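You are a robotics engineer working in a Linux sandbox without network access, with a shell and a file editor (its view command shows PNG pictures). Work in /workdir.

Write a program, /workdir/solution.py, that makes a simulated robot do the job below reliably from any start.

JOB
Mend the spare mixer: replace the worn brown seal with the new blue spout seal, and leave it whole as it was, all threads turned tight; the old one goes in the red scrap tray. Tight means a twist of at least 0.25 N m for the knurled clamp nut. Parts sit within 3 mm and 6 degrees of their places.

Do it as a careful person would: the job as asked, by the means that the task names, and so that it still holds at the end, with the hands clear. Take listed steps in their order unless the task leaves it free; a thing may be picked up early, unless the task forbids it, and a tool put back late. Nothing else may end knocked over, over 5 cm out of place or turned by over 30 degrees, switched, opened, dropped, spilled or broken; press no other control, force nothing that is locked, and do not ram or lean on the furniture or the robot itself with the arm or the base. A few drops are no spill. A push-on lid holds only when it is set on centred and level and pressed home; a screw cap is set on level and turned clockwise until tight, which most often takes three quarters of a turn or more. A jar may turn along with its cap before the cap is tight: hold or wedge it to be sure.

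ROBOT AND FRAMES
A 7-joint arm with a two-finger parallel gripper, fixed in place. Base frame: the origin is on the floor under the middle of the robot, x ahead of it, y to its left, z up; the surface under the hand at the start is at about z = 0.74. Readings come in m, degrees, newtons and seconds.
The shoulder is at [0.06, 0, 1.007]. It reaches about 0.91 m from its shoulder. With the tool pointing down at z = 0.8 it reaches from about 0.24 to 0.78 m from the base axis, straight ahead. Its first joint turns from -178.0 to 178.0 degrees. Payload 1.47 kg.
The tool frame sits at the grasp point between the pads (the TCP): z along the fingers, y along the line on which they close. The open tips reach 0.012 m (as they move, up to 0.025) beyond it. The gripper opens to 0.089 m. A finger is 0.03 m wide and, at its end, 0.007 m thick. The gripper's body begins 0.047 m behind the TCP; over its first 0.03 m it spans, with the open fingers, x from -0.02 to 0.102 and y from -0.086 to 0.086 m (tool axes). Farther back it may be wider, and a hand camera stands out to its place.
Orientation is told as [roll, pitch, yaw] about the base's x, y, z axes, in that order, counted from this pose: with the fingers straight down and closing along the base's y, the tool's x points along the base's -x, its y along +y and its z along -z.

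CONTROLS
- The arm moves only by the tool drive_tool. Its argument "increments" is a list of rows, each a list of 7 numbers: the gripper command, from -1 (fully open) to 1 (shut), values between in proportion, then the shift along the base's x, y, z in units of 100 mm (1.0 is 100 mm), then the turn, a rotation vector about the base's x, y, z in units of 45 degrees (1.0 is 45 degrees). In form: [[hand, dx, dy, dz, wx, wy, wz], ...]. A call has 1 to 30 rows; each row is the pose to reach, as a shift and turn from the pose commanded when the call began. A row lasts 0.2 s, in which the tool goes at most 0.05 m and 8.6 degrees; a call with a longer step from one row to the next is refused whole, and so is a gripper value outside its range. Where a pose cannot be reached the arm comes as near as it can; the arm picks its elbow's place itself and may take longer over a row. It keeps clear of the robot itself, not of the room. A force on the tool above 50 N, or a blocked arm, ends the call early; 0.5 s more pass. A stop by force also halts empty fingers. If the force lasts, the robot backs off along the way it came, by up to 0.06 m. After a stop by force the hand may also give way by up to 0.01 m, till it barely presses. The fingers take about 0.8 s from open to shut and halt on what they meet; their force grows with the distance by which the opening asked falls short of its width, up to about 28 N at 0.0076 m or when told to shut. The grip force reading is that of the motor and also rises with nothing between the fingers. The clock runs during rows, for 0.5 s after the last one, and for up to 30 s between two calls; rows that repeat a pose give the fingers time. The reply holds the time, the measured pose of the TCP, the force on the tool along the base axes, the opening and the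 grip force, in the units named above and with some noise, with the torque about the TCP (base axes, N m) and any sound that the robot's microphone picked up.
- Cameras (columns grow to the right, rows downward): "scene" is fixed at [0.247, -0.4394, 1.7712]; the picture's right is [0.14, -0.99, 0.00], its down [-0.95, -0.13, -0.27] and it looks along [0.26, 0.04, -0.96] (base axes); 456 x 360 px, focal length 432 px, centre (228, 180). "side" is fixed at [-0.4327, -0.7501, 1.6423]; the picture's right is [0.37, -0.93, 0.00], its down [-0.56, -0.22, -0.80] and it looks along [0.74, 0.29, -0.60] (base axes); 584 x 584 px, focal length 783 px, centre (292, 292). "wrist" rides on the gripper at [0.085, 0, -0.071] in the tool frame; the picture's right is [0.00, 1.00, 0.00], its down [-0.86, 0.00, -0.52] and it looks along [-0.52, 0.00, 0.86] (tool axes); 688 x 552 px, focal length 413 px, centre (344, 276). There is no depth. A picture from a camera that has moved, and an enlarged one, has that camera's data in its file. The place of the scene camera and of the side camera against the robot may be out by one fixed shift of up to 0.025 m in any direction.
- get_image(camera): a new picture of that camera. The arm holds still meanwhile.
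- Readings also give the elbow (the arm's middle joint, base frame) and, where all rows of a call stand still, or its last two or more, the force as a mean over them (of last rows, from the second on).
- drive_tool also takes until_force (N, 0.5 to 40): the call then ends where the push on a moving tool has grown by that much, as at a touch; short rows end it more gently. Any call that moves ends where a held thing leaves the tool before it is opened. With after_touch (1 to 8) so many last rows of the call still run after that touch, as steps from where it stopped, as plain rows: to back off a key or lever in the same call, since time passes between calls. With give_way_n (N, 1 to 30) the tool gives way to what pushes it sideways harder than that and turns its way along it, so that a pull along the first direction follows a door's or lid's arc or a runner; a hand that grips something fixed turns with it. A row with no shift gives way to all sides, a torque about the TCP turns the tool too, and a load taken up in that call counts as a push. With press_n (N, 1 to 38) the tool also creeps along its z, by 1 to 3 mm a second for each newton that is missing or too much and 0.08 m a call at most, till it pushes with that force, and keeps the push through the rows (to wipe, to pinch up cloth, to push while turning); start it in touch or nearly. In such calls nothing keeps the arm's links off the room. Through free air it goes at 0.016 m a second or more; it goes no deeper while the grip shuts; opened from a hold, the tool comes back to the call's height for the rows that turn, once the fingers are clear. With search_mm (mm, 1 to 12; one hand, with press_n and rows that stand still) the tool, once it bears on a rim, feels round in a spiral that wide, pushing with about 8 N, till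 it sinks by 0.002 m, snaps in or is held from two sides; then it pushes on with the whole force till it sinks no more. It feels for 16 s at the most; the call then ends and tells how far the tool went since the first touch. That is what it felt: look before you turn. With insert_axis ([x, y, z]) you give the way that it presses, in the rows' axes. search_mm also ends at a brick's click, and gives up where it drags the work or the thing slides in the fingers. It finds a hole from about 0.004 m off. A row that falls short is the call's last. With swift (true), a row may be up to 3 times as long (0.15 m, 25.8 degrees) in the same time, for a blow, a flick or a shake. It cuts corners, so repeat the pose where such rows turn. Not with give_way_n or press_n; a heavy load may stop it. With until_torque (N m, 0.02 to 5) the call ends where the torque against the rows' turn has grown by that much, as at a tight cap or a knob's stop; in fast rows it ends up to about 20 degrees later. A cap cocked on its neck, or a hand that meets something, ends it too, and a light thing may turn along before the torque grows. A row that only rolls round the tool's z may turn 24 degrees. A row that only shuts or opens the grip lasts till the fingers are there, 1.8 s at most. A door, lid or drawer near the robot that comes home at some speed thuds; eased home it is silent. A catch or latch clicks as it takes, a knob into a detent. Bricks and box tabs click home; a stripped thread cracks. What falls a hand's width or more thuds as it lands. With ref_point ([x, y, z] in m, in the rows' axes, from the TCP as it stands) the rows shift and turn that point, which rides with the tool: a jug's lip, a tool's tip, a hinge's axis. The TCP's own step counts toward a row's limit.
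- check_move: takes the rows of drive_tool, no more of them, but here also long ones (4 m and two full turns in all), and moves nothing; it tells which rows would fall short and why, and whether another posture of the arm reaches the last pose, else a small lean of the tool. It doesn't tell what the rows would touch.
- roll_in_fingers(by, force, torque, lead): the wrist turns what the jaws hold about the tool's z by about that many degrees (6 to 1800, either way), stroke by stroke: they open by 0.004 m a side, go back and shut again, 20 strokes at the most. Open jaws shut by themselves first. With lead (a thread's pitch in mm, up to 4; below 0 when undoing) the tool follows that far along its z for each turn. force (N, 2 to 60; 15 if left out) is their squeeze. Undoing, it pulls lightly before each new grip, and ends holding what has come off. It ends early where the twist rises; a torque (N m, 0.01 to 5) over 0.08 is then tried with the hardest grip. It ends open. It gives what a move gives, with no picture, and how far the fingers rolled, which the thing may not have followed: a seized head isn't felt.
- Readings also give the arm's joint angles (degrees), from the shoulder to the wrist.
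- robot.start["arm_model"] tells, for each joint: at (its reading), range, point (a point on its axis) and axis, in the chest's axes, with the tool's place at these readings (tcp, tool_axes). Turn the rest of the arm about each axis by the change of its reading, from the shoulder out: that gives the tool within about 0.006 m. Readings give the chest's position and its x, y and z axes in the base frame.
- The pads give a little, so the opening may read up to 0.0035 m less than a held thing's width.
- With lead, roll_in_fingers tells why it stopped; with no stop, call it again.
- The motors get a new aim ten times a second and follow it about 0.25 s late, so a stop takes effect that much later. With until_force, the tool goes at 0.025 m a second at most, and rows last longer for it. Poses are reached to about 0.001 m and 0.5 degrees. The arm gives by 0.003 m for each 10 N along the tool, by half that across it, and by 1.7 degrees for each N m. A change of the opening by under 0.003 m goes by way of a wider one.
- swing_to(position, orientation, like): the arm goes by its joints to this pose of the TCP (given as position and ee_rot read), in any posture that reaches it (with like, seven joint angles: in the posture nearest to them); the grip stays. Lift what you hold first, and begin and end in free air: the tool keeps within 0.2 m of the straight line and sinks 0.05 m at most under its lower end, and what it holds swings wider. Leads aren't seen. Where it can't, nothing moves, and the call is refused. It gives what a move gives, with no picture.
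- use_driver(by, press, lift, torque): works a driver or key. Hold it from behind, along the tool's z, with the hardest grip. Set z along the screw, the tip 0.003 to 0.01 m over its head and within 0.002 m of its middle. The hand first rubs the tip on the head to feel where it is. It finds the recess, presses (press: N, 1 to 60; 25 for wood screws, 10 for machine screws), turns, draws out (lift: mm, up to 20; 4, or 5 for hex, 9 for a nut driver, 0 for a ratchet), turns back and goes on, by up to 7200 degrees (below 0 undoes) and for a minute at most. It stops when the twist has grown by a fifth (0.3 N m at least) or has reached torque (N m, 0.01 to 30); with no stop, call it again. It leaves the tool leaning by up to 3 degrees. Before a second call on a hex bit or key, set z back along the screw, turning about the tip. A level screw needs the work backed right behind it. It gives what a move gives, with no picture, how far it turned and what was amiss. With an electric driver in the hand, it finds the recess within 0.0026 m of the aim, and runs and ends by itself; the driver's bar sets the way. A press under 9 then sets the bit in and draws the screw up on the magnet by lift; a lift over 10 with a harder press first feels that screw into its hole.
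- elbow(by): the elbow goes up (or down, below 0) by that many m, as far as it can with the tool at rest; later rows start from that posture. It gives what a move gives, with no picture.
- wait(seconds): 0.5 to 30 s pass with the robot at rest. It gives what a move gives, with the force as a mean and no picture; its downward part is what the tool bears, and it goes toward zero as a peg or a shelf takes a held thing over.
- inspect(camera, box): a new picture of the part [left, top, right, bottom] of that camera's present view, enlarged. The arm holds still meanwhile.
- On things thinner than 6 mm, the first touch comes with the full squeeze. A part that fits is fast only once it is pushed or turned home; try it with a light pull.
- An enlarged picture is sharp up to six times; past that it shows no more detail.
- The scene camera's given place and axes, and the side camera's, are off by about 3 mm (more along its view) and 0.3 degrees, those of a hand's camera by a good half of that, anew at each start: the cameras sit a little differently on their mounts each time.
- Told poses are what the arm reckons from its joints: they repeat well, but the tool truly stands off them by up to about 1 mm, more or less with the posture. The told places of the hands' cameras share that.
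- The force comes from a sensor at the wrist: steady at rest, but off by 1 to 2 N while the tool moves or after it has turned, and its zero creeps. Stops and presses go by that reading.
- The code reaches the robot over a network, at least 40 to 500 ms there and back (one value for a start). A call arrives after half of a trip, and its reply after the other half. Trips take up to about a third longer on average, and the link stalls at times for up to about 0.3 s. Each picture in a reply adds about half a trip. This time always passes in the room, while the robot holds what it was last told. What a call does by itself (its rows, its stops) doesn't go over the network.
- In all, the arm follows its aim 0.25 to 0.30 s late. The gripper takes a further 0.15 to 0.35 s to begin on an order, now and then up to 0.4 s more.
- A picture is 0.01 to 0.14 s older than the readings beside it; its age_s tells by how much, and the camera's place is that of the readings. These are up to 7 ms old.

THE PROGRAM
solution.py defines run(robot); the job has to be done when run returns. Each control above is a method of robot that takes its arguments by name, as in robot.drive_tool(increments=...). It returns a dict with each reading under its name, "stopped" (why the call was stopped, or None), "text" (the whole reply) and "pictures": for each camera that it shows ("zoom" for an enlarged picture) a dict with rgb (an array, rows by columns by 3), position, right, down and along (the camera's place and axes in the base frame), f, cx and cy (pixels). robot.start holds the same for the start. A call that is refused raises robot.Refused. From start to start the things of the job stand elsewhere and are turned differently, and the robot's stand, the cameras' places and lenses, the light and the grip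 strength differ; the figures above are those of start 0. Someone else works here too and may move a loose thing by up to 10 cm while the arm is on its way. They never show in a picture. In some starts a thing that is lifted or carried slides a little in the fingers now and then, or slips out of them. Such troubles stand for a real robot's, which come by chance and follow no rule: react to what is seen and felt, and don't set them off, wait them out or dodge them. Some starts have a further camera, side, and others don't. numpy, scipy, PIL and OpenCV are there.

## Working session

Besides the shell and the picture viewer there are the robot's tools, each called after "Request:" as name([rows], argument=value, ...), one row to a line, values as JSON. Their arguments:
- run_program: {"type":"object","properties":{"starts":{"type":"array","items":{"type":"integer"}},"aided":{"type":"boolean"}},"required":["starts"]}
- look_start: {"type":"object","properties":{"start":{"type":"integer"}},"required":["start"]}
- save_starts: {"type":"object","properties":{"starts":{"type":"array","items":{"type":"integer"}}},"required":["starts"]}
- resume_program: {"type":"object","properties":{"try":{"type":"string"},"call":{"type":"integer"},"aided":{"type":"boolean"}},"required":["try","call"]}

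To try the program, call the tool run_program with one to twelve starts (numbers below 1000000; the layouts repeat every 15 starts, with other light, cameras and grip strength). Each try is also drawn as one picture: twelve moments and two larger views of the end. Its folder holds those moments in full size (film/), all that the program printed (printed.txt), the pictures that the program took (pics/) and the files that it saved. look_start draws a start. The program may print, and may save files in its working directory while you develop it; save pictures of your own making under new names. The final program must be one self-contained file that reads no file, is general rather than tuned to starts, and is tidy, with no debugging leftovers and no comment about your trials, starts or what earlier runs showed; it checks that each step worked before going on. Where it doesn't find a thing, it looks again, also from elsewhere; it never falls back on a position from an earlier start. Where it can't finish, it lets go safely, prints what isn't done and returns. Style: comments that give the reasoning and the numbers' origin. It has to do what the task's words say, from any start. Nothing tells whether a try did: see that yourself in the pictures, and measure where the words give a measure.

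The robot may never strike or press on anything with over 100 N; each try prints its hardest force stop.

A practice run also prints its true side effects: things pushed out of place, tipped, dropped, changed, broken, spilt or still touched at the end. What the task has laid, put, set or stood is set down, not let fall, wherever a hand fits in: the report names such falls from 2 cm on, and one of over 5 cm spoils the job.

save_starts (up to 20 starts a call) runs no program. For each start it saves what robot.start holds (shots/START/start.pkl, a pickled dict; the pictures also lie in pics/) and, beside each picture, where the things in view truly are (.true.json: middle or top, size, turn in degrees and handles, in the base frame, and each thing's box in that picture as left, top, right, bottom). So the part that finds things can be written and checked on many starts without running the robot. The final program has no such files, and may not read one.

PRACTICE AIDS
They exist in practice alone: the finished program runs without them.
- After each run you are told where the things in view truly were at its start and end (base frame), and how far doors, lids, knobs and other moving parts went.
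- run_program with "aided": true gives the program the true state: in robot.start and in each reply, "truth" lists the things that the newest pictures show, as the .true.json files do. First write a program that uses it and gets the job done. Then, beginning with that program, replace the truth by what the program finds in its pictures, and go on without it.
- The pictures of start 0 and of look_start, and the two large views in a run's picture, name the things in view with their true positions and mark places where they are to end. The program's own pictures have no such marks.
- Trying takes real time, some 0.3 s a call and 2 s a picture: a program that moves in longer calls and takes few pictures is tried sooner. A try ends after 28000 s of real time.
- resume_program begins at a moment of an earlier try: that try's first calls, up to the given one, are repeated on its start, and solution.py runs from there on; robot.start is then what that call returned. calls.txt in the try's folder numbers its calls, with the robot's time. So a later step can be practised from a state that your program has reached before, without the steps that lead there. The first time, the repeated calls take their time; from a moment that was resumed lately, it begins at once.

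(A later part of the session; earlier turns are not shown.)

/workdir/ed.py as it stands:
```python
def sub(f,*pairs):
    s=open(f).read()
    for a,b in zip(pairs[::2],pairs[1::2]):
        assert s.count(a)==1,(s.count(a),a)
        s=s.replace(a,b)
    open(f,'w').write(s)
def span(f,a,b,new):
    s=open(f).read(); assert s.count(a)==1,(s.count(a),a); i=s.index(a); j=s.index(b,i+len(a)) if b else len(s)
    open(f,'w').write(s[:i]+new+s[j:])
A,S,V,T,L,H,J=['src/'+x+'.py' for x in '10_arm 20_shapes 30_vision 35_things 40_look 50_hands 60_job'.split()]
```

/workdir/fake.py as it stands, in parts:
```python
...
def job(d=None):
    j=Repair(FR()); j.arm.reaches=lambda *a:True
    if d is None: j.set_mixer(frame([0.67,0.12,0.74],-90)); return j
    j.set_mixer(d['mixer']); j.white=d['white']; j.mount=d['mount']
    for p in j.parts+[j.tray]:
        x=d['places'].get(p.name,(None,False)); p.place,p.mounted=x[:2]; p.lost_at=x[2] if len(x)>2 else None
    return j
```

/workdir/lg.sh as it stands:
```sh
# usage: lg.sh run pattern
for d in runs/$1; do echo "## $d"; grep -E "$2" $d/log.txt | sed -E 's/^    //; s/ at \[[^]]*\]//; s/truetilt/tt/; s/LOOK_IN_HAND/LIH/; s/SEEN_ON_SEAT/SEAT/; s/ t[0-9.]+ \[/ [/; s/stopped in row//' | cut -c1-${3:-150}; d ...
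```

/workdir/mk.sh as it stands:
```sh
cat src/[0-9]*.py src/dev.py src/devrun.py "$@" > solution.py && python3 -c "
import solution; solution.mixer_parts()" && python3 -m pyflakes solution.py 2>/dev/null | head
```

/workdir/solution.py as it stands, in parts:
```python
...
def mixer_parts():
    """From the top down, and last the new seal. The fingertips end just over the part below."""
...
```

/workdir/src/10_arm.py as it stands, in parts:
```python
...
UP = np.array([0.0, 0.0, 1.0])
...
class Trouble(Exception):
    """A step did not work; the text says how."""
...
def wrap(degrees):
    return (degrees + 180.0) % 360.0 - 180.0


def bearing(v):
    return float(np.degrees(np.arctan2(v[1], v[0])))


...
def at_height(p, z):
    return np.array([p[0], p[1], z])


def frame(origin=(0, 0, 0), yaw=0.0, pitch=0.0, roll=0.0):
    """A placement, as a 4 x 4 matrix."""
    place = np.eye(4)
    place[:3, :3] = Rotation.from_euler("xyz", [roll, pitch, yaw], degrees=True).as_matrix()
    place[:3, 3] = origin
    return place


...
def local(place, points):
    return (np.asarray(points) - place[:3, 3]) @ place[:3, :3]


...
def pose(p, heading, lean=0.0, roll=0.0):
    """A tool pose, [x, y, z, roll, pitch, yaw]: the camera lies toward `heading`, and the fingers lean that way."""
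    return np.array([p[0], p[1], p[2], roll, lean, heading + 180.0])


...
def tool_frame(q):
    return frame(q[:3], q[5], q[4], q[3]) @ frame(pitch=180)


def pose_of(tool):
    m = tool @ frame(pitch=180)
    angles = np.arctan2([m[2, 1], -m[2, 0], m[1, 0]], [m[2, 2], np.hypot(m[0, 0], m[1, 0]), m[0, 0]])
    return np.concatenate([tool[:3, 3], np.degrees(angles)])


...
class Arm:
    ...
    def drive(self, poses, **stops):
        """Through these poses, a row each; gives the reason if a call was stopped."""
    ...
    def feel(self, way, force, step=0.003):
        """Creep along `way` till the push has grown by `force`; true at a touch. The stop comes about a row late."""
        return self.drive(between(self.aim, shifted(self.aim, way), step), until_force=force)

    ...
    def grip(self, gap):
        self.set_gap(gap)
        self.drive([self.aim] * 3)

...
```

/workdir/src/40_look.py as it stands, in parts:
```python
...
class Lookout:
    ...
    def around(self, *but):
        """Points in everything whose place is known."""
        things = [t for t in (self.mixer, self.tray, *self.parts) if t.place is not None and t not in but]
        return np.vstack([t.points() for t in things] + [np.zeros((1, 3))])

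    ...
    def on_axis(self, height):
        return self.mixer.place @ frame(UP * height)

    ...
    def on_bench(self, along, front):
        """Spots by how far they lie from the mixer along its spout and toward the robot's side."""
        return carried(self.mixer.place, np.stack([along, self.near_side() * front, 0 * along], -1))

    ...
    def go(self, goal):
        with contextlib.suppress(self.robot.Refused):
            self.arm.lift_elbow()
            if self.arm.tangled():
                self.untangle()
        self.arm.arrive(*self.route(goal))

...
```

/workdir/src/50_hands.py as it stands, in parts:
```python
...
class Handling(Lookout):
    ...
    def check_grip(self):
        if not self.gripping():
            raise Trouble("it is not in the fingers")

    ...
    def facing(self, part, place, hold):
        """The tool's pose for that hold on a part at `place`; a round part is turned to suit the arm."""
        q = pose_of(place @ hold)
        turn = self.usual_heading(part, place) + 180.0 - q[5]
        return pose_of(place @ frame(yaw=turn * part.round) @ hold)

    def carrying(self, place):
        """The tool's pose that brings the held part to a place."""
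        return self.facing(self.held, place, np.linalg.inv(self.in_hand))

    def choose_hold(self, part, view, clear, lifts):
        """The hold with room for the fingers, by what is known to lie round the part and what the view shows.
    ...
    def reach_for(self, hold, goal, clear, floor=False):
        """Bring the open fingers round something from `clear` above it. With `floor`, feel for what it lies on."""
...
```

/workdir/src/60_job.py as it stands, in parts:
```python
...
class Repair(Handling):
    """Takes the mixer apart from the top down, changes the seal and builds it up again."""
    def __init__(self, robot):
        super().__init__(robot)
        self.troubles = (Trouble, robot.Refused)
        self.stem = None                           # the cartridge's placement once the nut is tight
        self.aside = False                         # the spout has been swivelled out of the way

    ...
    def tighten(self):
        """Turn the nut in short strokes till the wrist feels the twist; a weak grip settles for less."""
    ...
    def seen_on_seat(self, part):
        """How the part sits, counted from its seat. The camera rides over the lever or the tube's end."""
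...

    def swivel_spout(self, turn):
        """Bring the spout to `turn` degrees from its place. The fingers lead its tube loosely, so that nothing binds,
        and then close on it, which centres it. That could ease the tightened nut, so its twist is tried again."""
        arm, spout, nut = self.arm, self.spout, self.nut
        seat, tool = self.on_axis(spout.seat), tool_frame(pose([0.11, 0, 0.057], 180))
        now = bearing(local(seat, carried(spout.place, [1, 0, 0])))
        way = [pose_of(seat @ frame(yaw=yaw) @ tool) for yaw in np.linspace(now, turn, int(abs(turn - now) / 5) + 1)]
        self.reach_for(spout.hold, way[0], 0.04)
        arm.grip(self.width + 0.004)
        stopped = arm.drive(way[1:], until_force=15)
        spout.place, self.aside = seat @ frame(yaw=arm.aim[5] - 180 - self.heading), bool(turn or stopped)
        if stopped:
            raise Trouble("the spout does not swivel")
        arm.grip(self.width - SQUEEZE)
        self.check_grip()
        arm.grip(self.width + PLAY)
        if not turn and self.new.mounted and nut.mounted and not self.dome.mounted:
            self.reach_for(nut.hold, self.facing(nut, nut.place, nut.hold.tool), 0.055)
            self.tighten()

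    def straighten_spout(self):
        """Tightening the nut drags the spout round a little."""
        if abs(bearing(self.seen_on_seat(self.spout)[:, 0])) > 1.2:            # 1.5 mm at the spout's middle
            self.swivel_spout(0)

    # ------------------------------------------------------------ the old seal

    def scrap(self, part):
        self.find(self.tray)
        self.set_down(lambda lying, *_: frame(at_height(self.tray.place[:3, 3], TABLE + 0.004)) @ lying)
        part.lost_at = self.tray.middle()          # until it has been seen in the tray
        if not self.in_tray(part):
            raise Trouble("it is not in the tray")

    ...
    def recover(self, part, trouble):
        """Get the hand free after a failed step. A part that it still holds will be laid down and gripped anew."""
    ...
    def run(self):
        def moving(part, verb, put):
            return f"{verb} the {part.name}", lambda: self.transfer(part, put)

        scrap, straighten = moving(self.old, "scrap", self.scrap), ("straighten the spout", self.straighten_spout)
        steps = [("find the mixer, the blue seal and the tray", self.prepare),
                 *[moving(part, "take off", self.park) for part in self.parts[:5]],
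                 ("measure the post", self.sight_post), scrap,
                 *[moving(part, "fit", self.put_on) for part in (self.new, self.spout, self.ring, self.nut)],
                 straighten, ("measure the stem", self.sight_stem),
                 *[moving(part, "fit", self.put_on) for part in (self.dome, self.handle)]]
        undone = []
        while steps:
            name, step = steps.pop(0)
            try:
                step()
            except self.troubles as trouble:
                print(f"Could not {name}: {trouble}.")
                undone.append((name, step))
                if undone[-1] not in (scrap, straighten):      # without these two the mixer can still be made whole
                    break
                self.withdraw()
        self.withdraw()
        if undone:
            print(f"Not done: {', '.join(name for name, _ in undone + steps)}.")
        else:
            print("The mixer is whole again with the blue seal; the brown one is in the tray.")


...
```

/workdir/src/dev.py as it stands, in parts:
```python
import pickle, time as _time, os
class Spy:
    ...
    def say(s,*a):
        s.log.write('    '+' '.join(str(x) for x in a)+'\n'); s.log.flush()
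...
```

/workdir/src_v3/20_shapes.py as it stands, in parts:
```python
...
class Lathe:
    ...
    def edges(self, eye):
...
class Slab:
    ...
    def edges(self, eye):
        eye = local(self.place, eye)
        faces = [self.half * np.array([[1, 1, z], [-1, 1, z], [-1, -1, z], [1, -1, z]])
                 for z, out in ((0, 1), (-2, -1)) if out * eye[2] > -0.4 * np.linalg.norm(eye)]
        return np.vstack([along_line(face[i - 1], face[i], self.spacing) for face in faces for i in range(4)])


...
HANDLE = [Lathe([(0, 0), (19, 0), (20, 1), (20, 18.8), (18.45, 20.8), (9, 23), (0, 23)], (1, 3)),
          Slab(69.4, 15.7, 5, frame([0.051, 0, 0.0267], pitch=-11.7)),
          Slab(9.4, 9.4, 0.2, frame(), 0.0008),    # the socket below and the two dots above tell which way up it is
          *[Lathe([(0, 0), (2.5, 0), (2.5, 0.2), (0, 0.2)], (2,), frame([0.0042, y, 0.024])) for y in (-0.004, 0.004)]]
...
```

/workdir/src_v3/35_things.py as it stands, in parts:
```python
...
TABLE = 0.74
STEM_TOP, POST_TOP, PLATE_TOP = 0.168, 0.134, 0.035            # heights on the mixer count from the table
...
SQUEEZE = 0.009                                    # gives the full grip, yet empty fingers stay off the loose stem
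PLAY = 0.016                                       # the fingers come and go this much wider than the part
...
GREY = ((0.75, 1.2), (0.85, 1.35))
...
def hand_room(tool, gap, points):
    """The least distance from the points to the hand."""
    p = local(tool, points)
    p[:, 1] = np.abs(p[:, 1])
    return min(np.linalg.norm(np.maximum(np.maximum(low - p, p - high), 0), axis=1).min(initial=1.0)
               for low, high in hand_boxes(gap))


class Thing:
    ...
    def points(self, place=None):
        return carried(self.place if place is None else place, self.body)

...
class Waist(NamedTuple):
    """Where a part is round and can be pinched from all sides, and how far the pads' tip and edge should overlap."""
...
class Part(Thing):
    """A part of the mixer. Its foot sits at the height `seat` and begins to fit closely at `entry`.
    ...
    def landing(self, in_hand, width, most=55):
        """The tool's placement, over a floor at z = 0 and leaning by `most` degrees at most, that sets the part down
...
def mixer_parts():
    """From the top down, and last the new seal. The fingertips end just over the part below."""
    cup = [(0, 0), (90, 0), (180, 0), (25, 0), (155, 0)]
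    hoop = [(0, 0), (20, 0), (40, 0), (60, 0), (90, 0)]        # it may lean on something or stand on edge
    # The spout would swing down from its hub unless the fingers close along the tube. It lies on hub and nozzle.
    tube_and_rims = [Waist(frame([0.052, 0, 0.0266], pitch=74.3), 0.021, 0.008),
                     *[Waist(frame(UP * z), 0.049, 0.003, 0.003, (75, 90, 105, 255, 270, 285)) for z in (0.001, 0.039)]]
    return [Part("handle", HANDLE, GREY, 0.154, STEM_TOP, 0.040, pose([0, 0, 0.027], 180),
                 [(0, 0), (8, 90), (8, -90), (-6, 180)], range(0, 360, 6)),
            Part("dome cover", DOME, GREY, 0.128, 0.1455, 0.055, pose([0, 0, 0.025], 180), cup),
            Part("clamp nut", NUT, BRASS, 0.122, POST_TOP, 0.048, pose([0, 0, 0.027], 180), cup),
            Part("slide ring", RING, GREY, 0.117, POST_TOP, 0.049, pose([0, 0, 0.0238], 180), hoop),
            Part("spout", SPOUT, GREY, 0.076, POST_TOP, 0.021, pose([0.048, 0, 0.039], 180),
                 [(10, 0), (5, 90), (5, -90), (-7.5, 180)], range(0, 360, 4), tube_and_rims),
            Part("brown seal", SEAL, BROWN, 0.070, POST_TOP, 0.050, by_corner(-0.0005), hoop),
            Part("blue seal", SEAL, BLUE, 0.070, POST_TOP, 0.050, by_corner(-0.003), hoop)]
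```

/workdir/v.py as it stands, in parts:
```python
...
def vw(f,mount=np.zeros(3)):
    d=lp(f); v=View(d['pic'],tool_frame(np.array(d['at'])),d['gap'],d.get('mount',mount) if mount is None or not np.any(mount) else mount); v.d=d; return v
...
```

View /workdir/pics/s8.png

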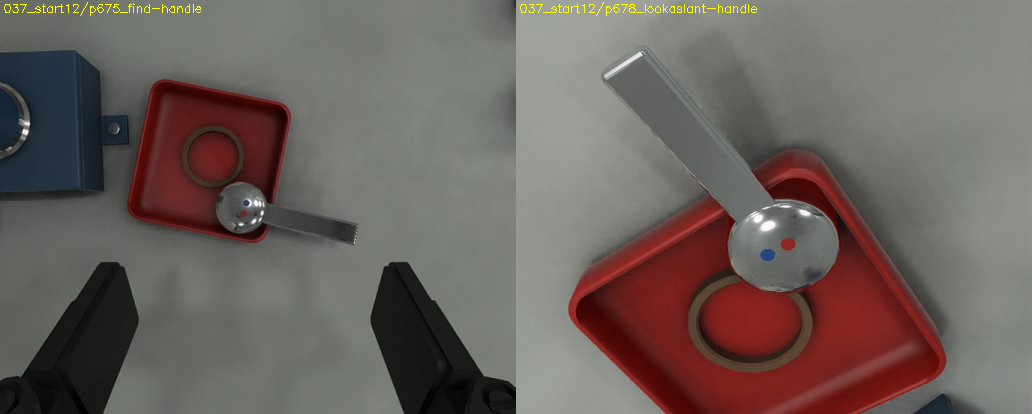

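```bash
cd /workdir; for d in runs/035_start* runs/037_start*; do grep -E 'SEEN_ON_SEAT spout' $d/log.txt | tail -1 | sed -E 's/.*tilt [0-9.]+ yaw ([-0-9.]+) ERR.*yaw ([-0-9.]+) sc (.*)/\1:\2:\3/' | tr '\n' ' '; done; echo; cat fake.py; cat t_ch.py; grep -n -A45 '^def fit' src/30_vision.py | head -70
```

```text
43.7:44.0:0.58 44.4:44.0:0.57 -46.0:-46.0:0.61 -0.8:-1.0:0.57 44.3:44.0:0.59 -45.5:-46.0:0.55 0.7:0.0:0.56 44.1:44.0:0.60 -0.8:-1.0:0.60 44.0:44.0:0.64 43.7:44.0:0.59 44.1:44.0:0.54 44.0:44.0:0.59 
from v import *
class FR:
    Refused=KeyError
    start=pickle.load(open('shots/2/start.pkl','rb'))
def job(d=None):
    j=Repair(FR()); j.arm.reaches=lambda *a:True
    if d is None: j.set_mixer(frame([0.67,0.12,0.74],-90)); return j
    j.set_mixer(d['mixer']); j.white=d['white']; j.mount=d['mount']
    for p in j.parts+[j.tray]:
        x=d['places'].get(p.name,(None,False)); p.place,p.mounted=x[:2]; p.lost_at=x[2] if len(x)>2 else None
    return j
import sys
from fake import *
src=open('src/50_hands.py').read().replace("            return 1000 * max(","            if plain: print(np.round([room,crowded,tried,strain(q),detour],4),np.round(q[3:]),[round(hand_room(frame(way_out(q) * z) @ tool, gap, points),4) for z in (0, 0.03, 0.07)])\n            return 1000 * max(")
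exec(src); exec(open('src/60_job.py').read()); import fake; fake.Repair=Repair
for f,n in zip(sys.argv[1::2],sys.argv[2::2]):
    v=vw(sorted(glob.glob(f))[-1],None); j=job(v.d); p=getattr(j,n); p.lost_at=None
    t=[t for k,t in v.d['T'].items() if p.name in k and 'seal' not in k][0]
    p.place=j.search(v,p,np.array(t['centre']),0.03)[0][0]; print(j.choose_hold(p,v)[1])
139:def fit(view, shape, guess, free, tries=200, cover=()):
140-    """The placement near `guess` whose outline lies best on the picture's edges, and its score: about the share of
141-    the outline that does. `cover` is what may hide it. An enlarged picture is first fitted at the plain size."""
142-    n = free.shape[1]
143-    starts = np.random.default_rng(0).normal(size=(tries, n)) * np.linspace(0, 1.2, tries)[:, None] ** 0.5
144-    if view.rough:
145-        place, score = fit(view.rough, shape, guess, free, tries, cover)
146-        moves, _ = snap(view, shape, place, free, 0.15 * starts[:40], np.zeros(n), cover)
147-        return nudged(place, free @ moves[0]), score
148-    moves, _ = snap(view, shape, guess, free, starts, np.zeros(n), cover)
149-    best = (guess, 0.0)
150-    for _ in range(tries // 50):                   # the rates hold only near the guess: redo the best few in place
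151-        move = moves[0]
152-        moves = moves[np.linalg.norm(moves - move, axis=1) > 0.4]
153-        for share, count in ((0.5, 40), (0.2, 15), (0.0, 1)):
154-            more, scores = snap(view, shape, nudged(guess, free @ move), free, starts[:count] * share, move, cover)
155-            move = move + more[0]
156-        if scores[0] > best[1]:
157-            best = (nudged(guess, free @ move), float(scores[0]))
158-        if not len(moves):
159-            break
160-    return best
161-
162-
163-def best_of(fits):
164-    return max(fits, key=lambda found: found[1], default=(None, 0.0))
165-
166-
167-def hunt(view, shape, rest, centre, half, turns, keep):
168-    """The `keep` likeliest placements of a shape that lies as `rest` does, within `half` of `centre` and turned by
169-    any of `turns`. A 4 mm grid of them is scored by how well the picture's edges run along the outline."""
170-    gx, gy = view.slopes
171-    xx, yy, xy = (cv2.GaussianBlur(m.sum(2), (0, 0), 2.0) for m in (gx * gx, gy * gy, gx * gy))
172-    grain = np.dstack([xx - yy, 2 * xy]) / (xx + yy + 0.02)[..., None]
173-    line = np.arange(-half, half + 0.001, 0.004)
174-    grid = np.stack([*np.meshgrid(line, line), np.zeros((len(line),) * 2)], -1).reshape(-1, 3)
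175-    scores, places = [], [frame(at_height(centre, 0), turn) @ rest for turn in turns]
176-    for place in places:
177-        points, ways = outline(shape, place, view.eye)
178-        evenly = np.searchsorted(np.cumsum(shares(view.pixels(points))), np.linspace(0.01, 0.99, 60))
179-        points, ways = points[evenly], ways[evenly]
180-        way = view.pixels(points + 1e-4 * ways) - view.pixels(points)
181-        angle = np.float32(2 * np.arctan2(way[:, 0], -way[:, 1]))
182-        x, y, z = np.float32(view.axes @ grid.T)[..., None] + np.float32(view.axes @ (points - view.eye).T)[:, None]
183-        z = np.maximum(z, 1e-3) / np.float32(view.f)
184-        seen = cv2.remap(grain, x / z + float(view.centre[0]), y / z + float(view.centre[1]), cv2.INTER_NEAREST)
```

```bash
cd /workdir && rm -rf src_v5 && cp -r src src_v5 && cat > e4.py <<'EOF'
from ed import *
sub(T,'''    return [Part("handle", HANDLE, GREY, 0.154, STEM_TOP, 0.040, pose([0, 0, 0.027], 180),
                 [(0, 0), (8, 90), (8, -90), (-6, 180)], range(0, 360, 6)),
''','''    # Where the handle's hub is hemmed in, its lever can be pinched by the edges.
    hub_and_lever = [Waist(frame(UP * 0.008), 0.040, 0.008),
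                     *[Waist(HANDLE[1].place @ frame([x, 0, -0.0025]), 0.0157, 0.007, turns=(0, 180))
                       for x in (-0.008, 0.022)]]
    return [Part("handle", HANDLE, GREY, 0.154, STEM_TOP, 0.040, pose([0, 0, 0.027], 180),
                 [(0, 0), (8, 90), (8, -90), (-6, 180)], range(0, 360, 6), hub_and_lever),
''')
sub(J,'''self.aside = False                         # the spout has been swivelled out of the way''',
'''self.aside = 0.0                           # how far the spout has been swivelled out of the way''')
span(J,'    def swivel_spout(self, turn):','    # ------------------------------------------------------------ the old seal','''    def swivel_spout(self, turn=0.0):
        """Bring the spout to `turn` degrees from its place; turning the nut drags it round a little. The fingers lead
        its tube loosely, so that nothing binds, and then close on it, which centres it. That could ease the
        tightened nut, so its twist is tried again."""
        def over_tube(yaw):
            return pose_of(seat @ frame(yaw=yaw) @ tool_frame(pose([0.11, 0, 0.057], 180)))

        arm, spout, nut, seat = self.arm, self.spout, self.nut, self.on_axis(self.spout.seat)
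        now = self.aside or bearing(self.seen_on_seat(spout)[:, 0])
        if not self.aside and abs(turn - now) < 1.2:           # 1.5 mm at the spout's middle
            return
        self.reach_for(spout.hold, over_tube(now), 0.04)
        arm.grip(self.width + 0.004)
        for _ in range(6):                         # it may catch for a moment; a push that lasts means it is blocked
            stopped = arm.drive([over_tube(yaw) for yaw in np.linspace(now, turn, int(abs(turn - now) / 5) + 2)],
                                until_force=15)
            now = wrap(arm.aim[5] - 180 - self.heading)
            if not stopped or np.linalg.norm(arm.force) > 8:
                break
        spout.place, self.aside = seat @ frame(yaw=now), now if stopped else turn
        if stopped:
            raise Trouble("the spout does not swivel")
        arm.grip(self.width - SQUEEZE)
        self.check_grip()
        arm.grip(self.width + PLAY)
        if not turn and self.new.mounted and nut.mounted and not self.dome.mounted:
            self.reach_for(nut.hold, self.facing(nut, nut.place, nut.hold.tool), 0.055)
            self.tighten()

''')
sub(J,'("straighten the spout", self.straighten_spout)','("straighten the spout", self.swivel_spout)')
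EOF
python3 e4.py && sh mk.sh && cat v.py && cat > t_lev2.py <<'EOF'
from fake import *
import time
def case(f,places):
    v=vw(f,None); j=job(v.d); p=j.handle
    for xyz,yaw in places:
        p.place=frame(xyz,yaw-90); p.mounted=False; t=time.time()
        try:
            h=j.choose_hold(p,v,0.042,[frame(UP*0.02)]); tool=p.place@h.tool
            print(xyz,'plain',h.plain,'w',h.width,np.round(pose_of(tool),3),'in part',np.round(h.tool[:3,3],3),'room %.4f own %.4f'%(hand_room(tool,h.width+PLAY,j.around(p)),hand_room(tool,h.width+PLAY,p.points())),'miss',p.landing(np.linalg.inv(h.tool),h.width)[1].round(),round(time.time()-t,1))
        except Trouble as e: print(xyz,e)
case('runs/037_start8/p078_find-handle.pkl',[([0.5932,-0.1771,0.74],114),([0.5928,-0.1767,0.74],112),([0.5853,-0.1798,0.74],113),([0.574,-0.1894,0.74],114),([0.5609,-0.2101,0.74],124)])
case('runs/037_start12/p675_find-handle.pkl',[([0.4638,0.3887,0.7424],30)])
EOF
python3 t_lev2.py
```

```text
from u import *
import time
for _f in sorted(glob.glob('src/[0-9]*.py')): exec(compile(open(_f).read(),_f,'exec'))
RUNS=sorted(glob.glob('runs/01[345]_start*'),key=lambda s:int(s.split('start')[1]))
def vw(f,mount=np.zeros(3)):
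    d=lp(f); v=View(d['pic'],tool_frame(np.array(d['at'])),d['gap'],d.get('mount',mount) if mount is None or not np.any(mount) else mount); v.d=d; return v
def draw(v,shape,place,half=110,sc=2,more=()):
    p,_=outline(shape,place,v.eye); uv=v.pixels(p[v.shows(p)])
    c=np.rint(v.pixels(carried(place,[0,0,0.01]))).astype(int)
    im=cv2.copyMakeBorder(np.clip(v.rgb*1.25,0,255).astype(np.uint8),900,900,900,900,0)[c[1]+900-half:c[1]+900+half,c[0]+900-half:c[0]+900+half]
    im=cv2.resize(im,None,fx=sc,fy=sc,interpolation=cv2.INTER_CUBIC if sc>1 else cv2.INTER_AREA)
    for s,pl in more: uv=np.vstack([uv,v.pixels(outline(s,pl,v.eye)[0])])
    for q in (uv-c+half+0.5)*sc-0.5: cv2.circle(im,tuple(np.rint(q*16).astype(int).tolist()),12,(255,0,255),-1,cv2.LINE_AA,4)
    return im
def tilt(T): return np.degrees(np.arccos(np.clip(T[2,2],-1,1)))

import copy
def placed(shape,pl):
    out=[copy.copy(s) for s in shape]
    for s in out: s.place=pl@s.place
    return out
def G(D,t,i=0): 
    fs=sorted(glob.glob(f'{D}/p*_{t}.pkl')); return fs[i] if fs else None
def tune(make,p,data,steps,rounds=3):
    """coordinate search of shape parameters; data = [view, pose, free]"""
    p=np.array(p,float)
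    def ev(p,upd=False):
        sh=make(*p); tot=[]
        for d in data:
            v,T,free=d; m,s=snap(v,sh,T,free,np.zeros((1,free.shape[1])),0)
            if upd: d[1]=nudged(T,free@m[0])
            tot.append(s[0])
        return np.mean(tot)
    for d in data: d[1]=fit(d[0],make(*p),d[1],d[2])[0]
    print('start',ev(p,True))
    for r in range(rounds):
        for i,st in enumerate(steps):
            if not st: continue
            c=[p+np.eye(len(p))[i]*st*k*0.6**r for k in(-2,-1,0,1,2)]
            p=c[int(np.argmax([ev(q) for q in c]))]; s=ev(p,True)
        print(np.round(p,2).tolist(),round(s,3))
    return p
[0.5932, -0.1771, 0.74] plain False w 0.0157 [ 6.70e-01 -1.43e-01  7.85e-01 -0.00e+00 -8.30e+00 -1.56e+02] in part [ 0.085 -0.     0.045] room 0.0056 own 0.0098 miss 0.0 3.2
[0.5928, -0.1767, 0.74] plain False w 0.0157 [ 6.74e-01 -1.44e-01  7.83e-01 -0.00e+00 -1.83e+01 -1.58e+02] in part [ 0.087 -0.     0.043] room 0.0173 own 0.0098 miss 0.0 3.1
[0.5853, -0.1798, 0.74] plain False w 0.0157 [ 6.58e-01 -1.49e-01  7.86e-01 -0.00e+00 -1.83e+01 -1.57e+02] in part [ 0.079 -0.     0.046] room 0.0048 own 0.0098 miss 0.0 3.4
[0.574, -0.1894, 0.74] plain False w 0.04 [  0.568  -0.182   0.764   0.     -0.    -51.   ] in part [-0.002  0.009  0.024] room 0.0018 own 0.0000 miss 0.0 3.7
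[0.5609, -0.2101, 0.74] the hand cannot get at it
[0.4638, 0.3887, 0.7424] plain False w 0.0157 [  0.5     0.326   0.789   0.     -1.7   -60.   ] in part [0.073 0.    0.047] room 0.0384 own 0.0098 miss 0.0 2.7
```

```bash
cd /workdir && cat > src/t5.py <<'EOF'
def devsetup(robot):
    """dev only: lever holds, then the dome and the nut fall under the spout"""
    key=int(robot.start['pictures']['wrist']['rgb'].sum()); rng=np.random.default_rng(key)
    t0=Repair.transfer
    def transfer(s,p,put):
        def drop(p):
            a=s.arm; spot=s.on_bench(rng.uniform(0.10,0.15),rng.uniform(0.045,0.055))
            s.go(s.carrying(frame(at_height(spot,TABLE+0.15),s.heading+180)))
            a.feel(-UP*0.06,3.0)
            robot.say('DROP',p.name,np.round(local(s.mixer.place,(tool_frame(a.aim)@s.in_hand)[:3,3]),3))
            with contextlib.suppress(Trouble): a.grip(s.width+0.006)
            s.held=None; p.lost_at=a.at[:3]; p.place=None
            s.recover(p,Trouble())
        if p is s.handle:
            t0(s,p,put); h0=p.holds
            for keep in (lambda h:h.width<0.02 and h.tool[0,3]>0.083, lambda h:h.width<0.02):
                def once(keep=keep):
                    p.holds=h0; return [h for h in h0() if keep(h)]
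                p.holds=once; t0(s,p,put)
            return
        t0(s,p,drop); t0(s,p,put)
        if p is s.nut: raise Trouble('end of test')
    Repair.transfer=transfer
EOF
sed -i 's/LIMIT=40/LIMIT=30/' src/dev.py; sh mk.sh src/t5.py
```

```text
(no output)
```

Request:
run_program(starts=[1,3,8,14], aided=true)

```text
start 1: the program ran to its end; ended at 860 s after 389 calls; force stops 0; side effects: none; picture: runs/038_start1/film.png
truly, at the start (base frame, m): blue spout seal middle [0.154, 0.779, 0.759], turned -16.0 degrees; swivel spout middle [0.297, 0.58, 0.847], turned 45.0 degrees; slide ring middle [0.248, 0.629, 0.86], turned 45.0 degrees; dome cover middle [0.247, 0.629, 0.88], turned 45.0 degrees; mixer handle middle [0.271, 0.606, 0.911], turned 45.0 degrees; worn brown seal middle [0.248, 0.629, 0.813], turned 45.0 degrees; mixer scrap top [0.502, 0.509, 0.744], turned -45.0 degrees; filter housing middle [0.559, 0.325, 0.805], turned -45.0 degrees
truly, at the end (base frame, m): blue spout seal middle [0.154, 0.779, 0.759], turned -16.0 degrees; swivel spout middle [0.297, 0.58, 0.846], turned 45.0 degrees; slide ring middle [0.248, 0.629, 0.86], turned 45.0 degrees; mixer cartridge middle [0.248, 0.629, 0.876], turned 45.0 degrees; knurled clamp nut middle [0.195, 0.478, 0.751], turned 94.0 degrees; dome cover middle [0.113, 0.543, 0.752], turned 15.0 degrees; mixer handle middle [0.219, 0.358, 0.757], turned 45.0 degrees; worn brown seal middle [0.248, 0.63, 0.813], turned 50.0 degrees; mixer scrap top [0.502, 0.509, 0.744], turned -45.0 degrees; red scrap tray middle [0.502, 0.509, 0.751], turned -45.0 degrees
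handle: it slipped out of the fingers
dome cover: it slipped out of the fingers
Could not take off the clamp nut: end of test.

start 3: the program ran to its end; ended at 782 s after 337 calls; force stops 0; side effects: none; picture: runs/038_start3/film.png
truly, at the start (base frame, m): blue spout seal middle [0.345, 0.595, 0.759], turned -11.0 degrees; swivel spout middle [0.509, 0.438, 0.847], turned 45.0 degrees; slide ring middle [0.46, 0.488, 0.86], turned 45.0 degrees; knurled clamp nut middle [0.46, 0.488, 0.874], turned 45.0 degrees; dome cover middle [0.46, 0.488, 0.88], turned 45.0 degrees; mixer handle middle [0.483, 0.465, 0.911], turned 45.0 degrees; worn brown seal middle [0.46, 0.488, 0.813], turned 45.0 degrees; mixer scrap top [0.714, 0.368, 0.744], turned -45.0 degrees
truly, at the end (base frame, m): blue spout seal middle [0.345, 0.595, 0.759], turned -11.0 degrees; swivel spout middle [0.509, 0.438, 0.846], turned 45.0 degrees; slide ring middle [0.46, 0.488, 0.86], turned 45.0 degrees; mixer cartridge middle [0.46, 0.488, 0.876], turned 45.0 degrees; knurled clamp nut middle [0.407, 0.338, 0.751], turned 162.0 degrees; dome cover middle [0.325, 0.403, 0.752], turned 56.0 degrees; mixer handle middle [0.21, 0.444, 0.757], turned 45.0 degrees; worn brown seal middle [0.46, 0.488, 0.813], turned 46.0 degrees; mixer scrap top [0.714, 0.368, 0.744], turned -45.0 degrees; red scrap tray middle [0.714, 0.368, 0.751], turned -45.0 degrees
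Could not take off the clamp nut: end of test.

start 8: the program ran to its end; ended at 985 s after 389 calls; force stops 0; side effects: none; picture: runs/038_start8/film.png
truly, at the start (base frame, m): blue spout seal middle [0.703, -0.092, 0.759], turned -109.0 degrees; swivel spout middle [0.58, -0.297, 0.847], turned -45.0 degrees; slide ring middle [0.629, -0.248, 0.86], turned -45.0 degrees; knurled clamp nut middle [0.629, -0.248, 0.874], turned -45.0 degrees; dome cover middle [0.629, -0.248, 0.88], turned -45.0 degrees; mixer handle middle [0.606, -0.271, 0.911], turned -45.0 degrees; worn brown seal middle [0.629, -0.248, 0.813], turned -45.0 degrees; mixer scrap top [0.509, -0.502, 0.744], turned -135.0 degrees
truly, at the end (base frame, m): blue spout seal middle [0.703, -0.092, 0.759], turned -109.0 degrees; swivel spout middle [0.579, -0.297, 0.846], turned -46.0 degrees; slide ring middle [0.629, -0.248, 0.86], turned -45.0 degrees; mixer cartridge middle [0.629, -0.248, 0.876], turned -45.0 degrees; knurled clamp nut middle [0.472, -0.2, 0.751], turned -106.0 degrees; dome cover middle [0.495, -0.104, 0.752], turned -85.0 degrees; mixer handle middle [0.373, -0.171, 0.757], turned -45.0 degrees; worn brown seal middle [0.63, -0.248, 0.813], turned -44.0 degrees; mixer scrap top [0.509, -0.502, 0.744], turned -135.0 degrees; red scrap tray middle [0.509, -0.502, 0.751], turned -135.0 degrees
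dome cover: it slipped out of the fingers
clamp nut: it slipped out of the fingers
Could not take off the clamp nut: end of test.

start 14: the program ran to its end; ended at 873 s after 346 calls; force stops 0; side effects: none; picture: runs/038_start14/film.png
truly, at the start (base frame, m): blue spout seal middle [0.252, 0.506, 0.759], turned -39.0 degrees; swivel spout middle [0.509, 0.438, 0.847], turned 45.0 degrees; slide ring middle [0.46, 0.488, 0.86], turned 45.0 degrees; knurled clamp nut middle [0.46, 0.488, 0.874], turned 45.0 degrees; dome cover middle [0.46, 0.488, 0.88], turned 45.0 degrees; mixer handle middle [0.483, 0.465, 0.911], turned 45.0 degrees; worn brown seal middle [0.46, 0.488, 0.813], turned 45.0 degrees; mixer scrap top [0.714, 0.368, 0.744], turned -45.0 degrees; mixer parts board middle [0.266, 0.6, 0.762], turned -39.0 degrees
truly, at the end (base frame, m): blue spout seal middle [0.252, 0.506, 0.759], turned -39.0 degrees; swivel spout middle [0.509, 0.438, 0.846], turned 45.0 degrees; slide ring middle [0.46, 0.488, 0.86], turned 45.0 degrees; mixer cartridge middle [0.46, 0.488, 0.876], turned 45.0 degrees; knurled clamp nut middle [0.319, 0.413, 0.751], turned -178.0 degrees; dome cover middle [0.447, 0.246, 0.752], turned 45.0 degrees; mixer handle middle [0.281, 0.304, 0.757], turned 45.0 degrees; worn brown seal middle [0.46, 0.488, 0.813], turned 37.0 degrees; mixer scrap top [0.714, 0.368, 0.744], turned -45.0 degrees; mixer parts board middle [0.266, 0.6, 0.762], turned -39.0 degrees
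Could not take off the clamp nut: end of test.
```

```bash
cd /workdir; sh lg.sh '038_start*' 'DROP|SWIVEL|PRINT [a-z]|CHOOSE_HOLD.*False|LOOK_IN_HAND handle d' 125 | uniq | sed -E 's/ sc 0.00//'
```

```text
## runs/038_start1
LIH handle d [0.3 0.0 -0.6] tip [0.2 -0.2] tilt 0.4 yaw 44.9 ERR [-0.1 0.3 0.6] tt 0 yaw 45.0 sc 0.75
CHOOSE_HOLD handle plain False w 0.0157 tool [0.0 8.3 -45.9] miss 0
LIH handle d [77.1 -0.0 32.4] tip [-7.9 -0.2] tilt 0.5 yaw 45.0 ERR [-0.8 0.1 -2.5] tt 0 yaw 45.0 sc 0.85
PRINT handle: it slipped out of the fingers
LIH handle d [1.0 -0.0 -0.9] tip [0.5 -0.2] tilt 0.7 yaw 46.5 ERR [-0.0 0.0 0.7] tt 0 yaw 46.0 sc 0.73
CHOOSE_HOLD handle plain False w 0.0157 tool [0.0 -1.7 -47.0] miss 0
LIH handle d [44.1 -0.1 11.9] tip [2.7 0.6] tilt 1.1 yaw 44.3 ERR [0.1 -0.8 0.3] tt 0 yaw 45.0 sc 0.78
LIH handle d [0.2 0.2 -0.7] tip [2.2 -0.1] tilt 2.4 yaw 45.7 ERR [-0.0 0.1 1.0] tt 2 yaw 46.0 sc 0.73
DROP dome cover [ 0.145 -0.047  0.118]
SWIVEL_SPOUT  swivel sp -104.0 slide rin -104.0 knurled c 45.0 dome cove 45.0 mixer car 45.0 sc 0.58
PRINT dome cover: it slipped out of the fingers
SWIVEL_SPOUT  swivel sp 45.0 slide rin 45.0 knurled c 45.0 dome cove 20.0 mixer car 45.0
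DROP clamp nut [ 0.116 -0.052  0.09 ]
SWIVEL_SPOUT  swivel sp -105.0 slide rin -105.0 knurled c 144.0 dome cove 15.0 mixer car 45.0 sc 0.56
SWIVEL_SPOUT  swivel sp 45.0 slide rin 45.0 knurled c 99.0 dome cove 15.0 mixer car 45.0
## runs/038_start14
LIH handle d [1.0 -0.5 -0.6] tip [0.3 -0.0] tilt 0.3 yaw 45.2 ERR [-0.8 0.3 0.2] tt 0 yaw 45.0 sc 0.71
CHOOSE_HOLD handle plain False w 0.0157 tool [0.0 8.3 -44.5] miss 0
LIH handle d [79.1 -0.4 33.1] tip [-7.8 -0.2] tilt 0.6 yaw 45.7 ERR [-0.4 1.1 -2.1] tt 0 yaw 45.0 sc 0.76
LIH handle d [0.9 -0.7 0.2] tip [0.6 0.2] tilt 0.7 yaw 44.3 ERR [-0.9 -0.1 0.6] tt 0 yaw 44.0 sc 0.68
CHOOSE_HOLD handle plain False w 0.0157 tool [0.0 -1.7 -45.9] miss 0
LIH handle d [73.0 -0.9 19.0] tip [-0.6 -0.5] tilt 2.3 yaw 45.3 ERR [-1.0 -0.2 -0.1] tt 0 yaw 45.0 sc 0.79
LIH handle d [0.8 -0.4 -0.9] tip [0.3 -0.2] tilt 0.4 yaw 45.0 ERR [-0.3 0.2 0.9] tt 0 yaw 45.0 sc 0.71
DROP dome cover [ 0.136 -0.046  0.122]
SWIVEL_SPOUT  swivel sp -104.0 slide rin -104.0 knurled c 45.0 dome cove 45.0 mixer car 45.0 sc 0.54
SWIVEL_SPOUT  swivel sp 44.0 slide rin 44.0 knurled c 45.0 dome cove 40.0 mixer car 45.0
DROP clamp nut [ 0.128 -0.054  0.09 ]
SWIVEL_SPOUT  swivel sp -105.0 slide rin -105.0 knurled c 171.0 dome cove 45.0 mixer car 45.0 sc 0.54
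SWIVEL_SPOUT  swivel sp 45.0 slide rin 45.0 knurled c -174.0 dome cove 45.0 mixer car 45.0
## runs/038_start3
LIH handle d [0.2 0.1 -0.1] tip [0.4 -0.4] tilt 0.4 yaw 44.9 ERR [-0.1 -0.3 0.0] tt 0 yaw 45.0 sc 0.75
CHOOSE_HOLD handle plain False w 0.0157 tool [0.0 8.3 -44.6] miss 0
LIH handle d [77.8 0.7 30.6] tip [-9.0 -0.0] tilt 0.9 yaw 44.6 ERR [-0.3 0.5 0.3] tt 0 yaw 45.0 sc 0.77
LIH handle d [0.7 -0.3 -1.0] tip [0.5 -0.3] tilt 0.5 yaw 44.9 ERR [-0.4 -0.1 -0.1] tt 0 yaw 45.0 sc 0.75
CHOOSE_HOLD handle plain False w 0.0157 tool [0.0 -1.7 -44.6] miss 0
LIH handle d [75.0 0.1 18.1] tip [1.4 -0.4] tilt 0.5 yaw 44.9 ERR [0.2 0.2 0.5] tt 0 yaw 45.0 sc 0.82
LIH handle d [0.2 0.3 -0.3] tip [0.2 -0.2] tilt 0.3 yaw 44.9 ERR [-0.3 -0.2 0.2] tt 0 yaw 45.0 sc 0.75
DROP dome cover [ 0.13  -0.054  0.09 ]
SWIVEL_SPOUT  swivel sp -104.0 slide rin -104.0 knurled c 45.0 dome cove 46.0 mixer car 45.0 sc 0.57
SWIVEL_SPOUT  swivel sp 45.0 slide rin 45.0 knurled c 45.0 dome cove 51.0 mixer car 45.0
DROP clamp nut [ 0.135 -0.05   0.09 ]
SWIVEL_SPOUT  swivel sp -104.0 slide rin -104.0 knurled c 173.0 dome cove 56.0 mixer car 45.0 sc 0.57
SWIVEL_SPOUT  swivel sp 45.0 slide rin 45.0 knurled c 167.0 dome cove 56.0 mixer car 45.0
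## runs/038_start8
LIH handle d [0.3 0.3 -0.3] tip [0.0 0.3] tilt 0.4 yaw -45.1 ERR [0.0 0.0 0.1] tt 0 yaw -45.0 sc 0.74
CHOOSE_HOLD handle plain False w 0.0157 tool [0.0 8.3 -134.7] miss 0
LIH handle d [77.1 1.2 30.3] tip [-9.9 -0.6] tilt 1.8 yaw -45.6 ERR [1.1 -0.3 -0.0] tt 0 yaw -45.0 sc 0.81
LIH handle d [-0.3 0.6 -0.5] tip [-0.1 0.4] tilt 0.4 yaw -44.3 ERR [0.4 0.5 1.1] tt 0 yaw -44.0 sc 0.74
CHOOSE_HOLD handle plain False w 0.0157 tool [0.0 -1.7 -134.8] miss 0
LIH handle d [44.5 0.2 12.5] tip [3.2 0.5] tilt 1.4 yaw -44.9 ERR [-0.3 -0.2 -0.6] tt 0 yaw -45.0 sc 0.73
LIH handle d [-0.3 0.5 -0.6] tip [0.2 0.1] tilt 0.1 yaw -45.3 ERR [0.3 0.3 0.7] tt 0 yaw -45.0 sc 0.76
DROP dome cover [ 0.112 -0.054  0.09 ]
SWIVEL_SPOUT  swivel sp 166.0 slide rin 166.0 knurled c -45.0 dome cove -45.0 mixer car -45.0 sc 0.60
PRINT dome cover: it slipped out of the fingers
SWIVEL_SPOUT  swivel sp -46.0 slide rin -46.0 knurled c -45.0 dome cove -80.0 mixer car -45.0
DROP clamp nut [ 0.104 -0.049  0.09 ]
SWIVEL_SPOUT  swivel sp 166.0 slide rin 166.0 knurled c 55.0 dome cove -85.0 mixer car -45.0 sc 0.63
PRINT clamp nut: it slipped out of the fingers
SWIVEL_SPOUT  swivel sp -46.0 slide rin -45.0 knurled c -105.0 dome cove -85.0 mixer car -45.0
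```

```bash
cd /workdir && cat src/[0-9]*.py > solution.py && cp solution.py sol_v6.py && rm -rf src_v6 && cp -r src src_v6 && python3 - <<'EOF'
import ast,re,collections
s=open('solution.py').read(); t=ast.parse(s)
print(len(s.splitlines()),max(map(len,s.splitlines())))
w=collections.Counter(re.findall(r'\w+',s))
names=[n.name for n in ast.walk(t) if isinstance(n,(ast.FunctionDef,ast.ClassDef))]+[n.id for n in ast.walk(t) if isinstance(n,ast.Name) and isinstance(n.ctx,ast.Store)]+[a.asname or a.name for n in ast.walk(t) if isinstance(n,(ast.Import,ast.ImportFrom)) for a in n.names]
print('unused',[n for n in set(names) if w[n]<2])
print(re.findall(r'truth|open\(|pickle|sleep',s))
import solution; solution.mixer_parts()
EOF
```

```text
1657 120
unused []
[]
```

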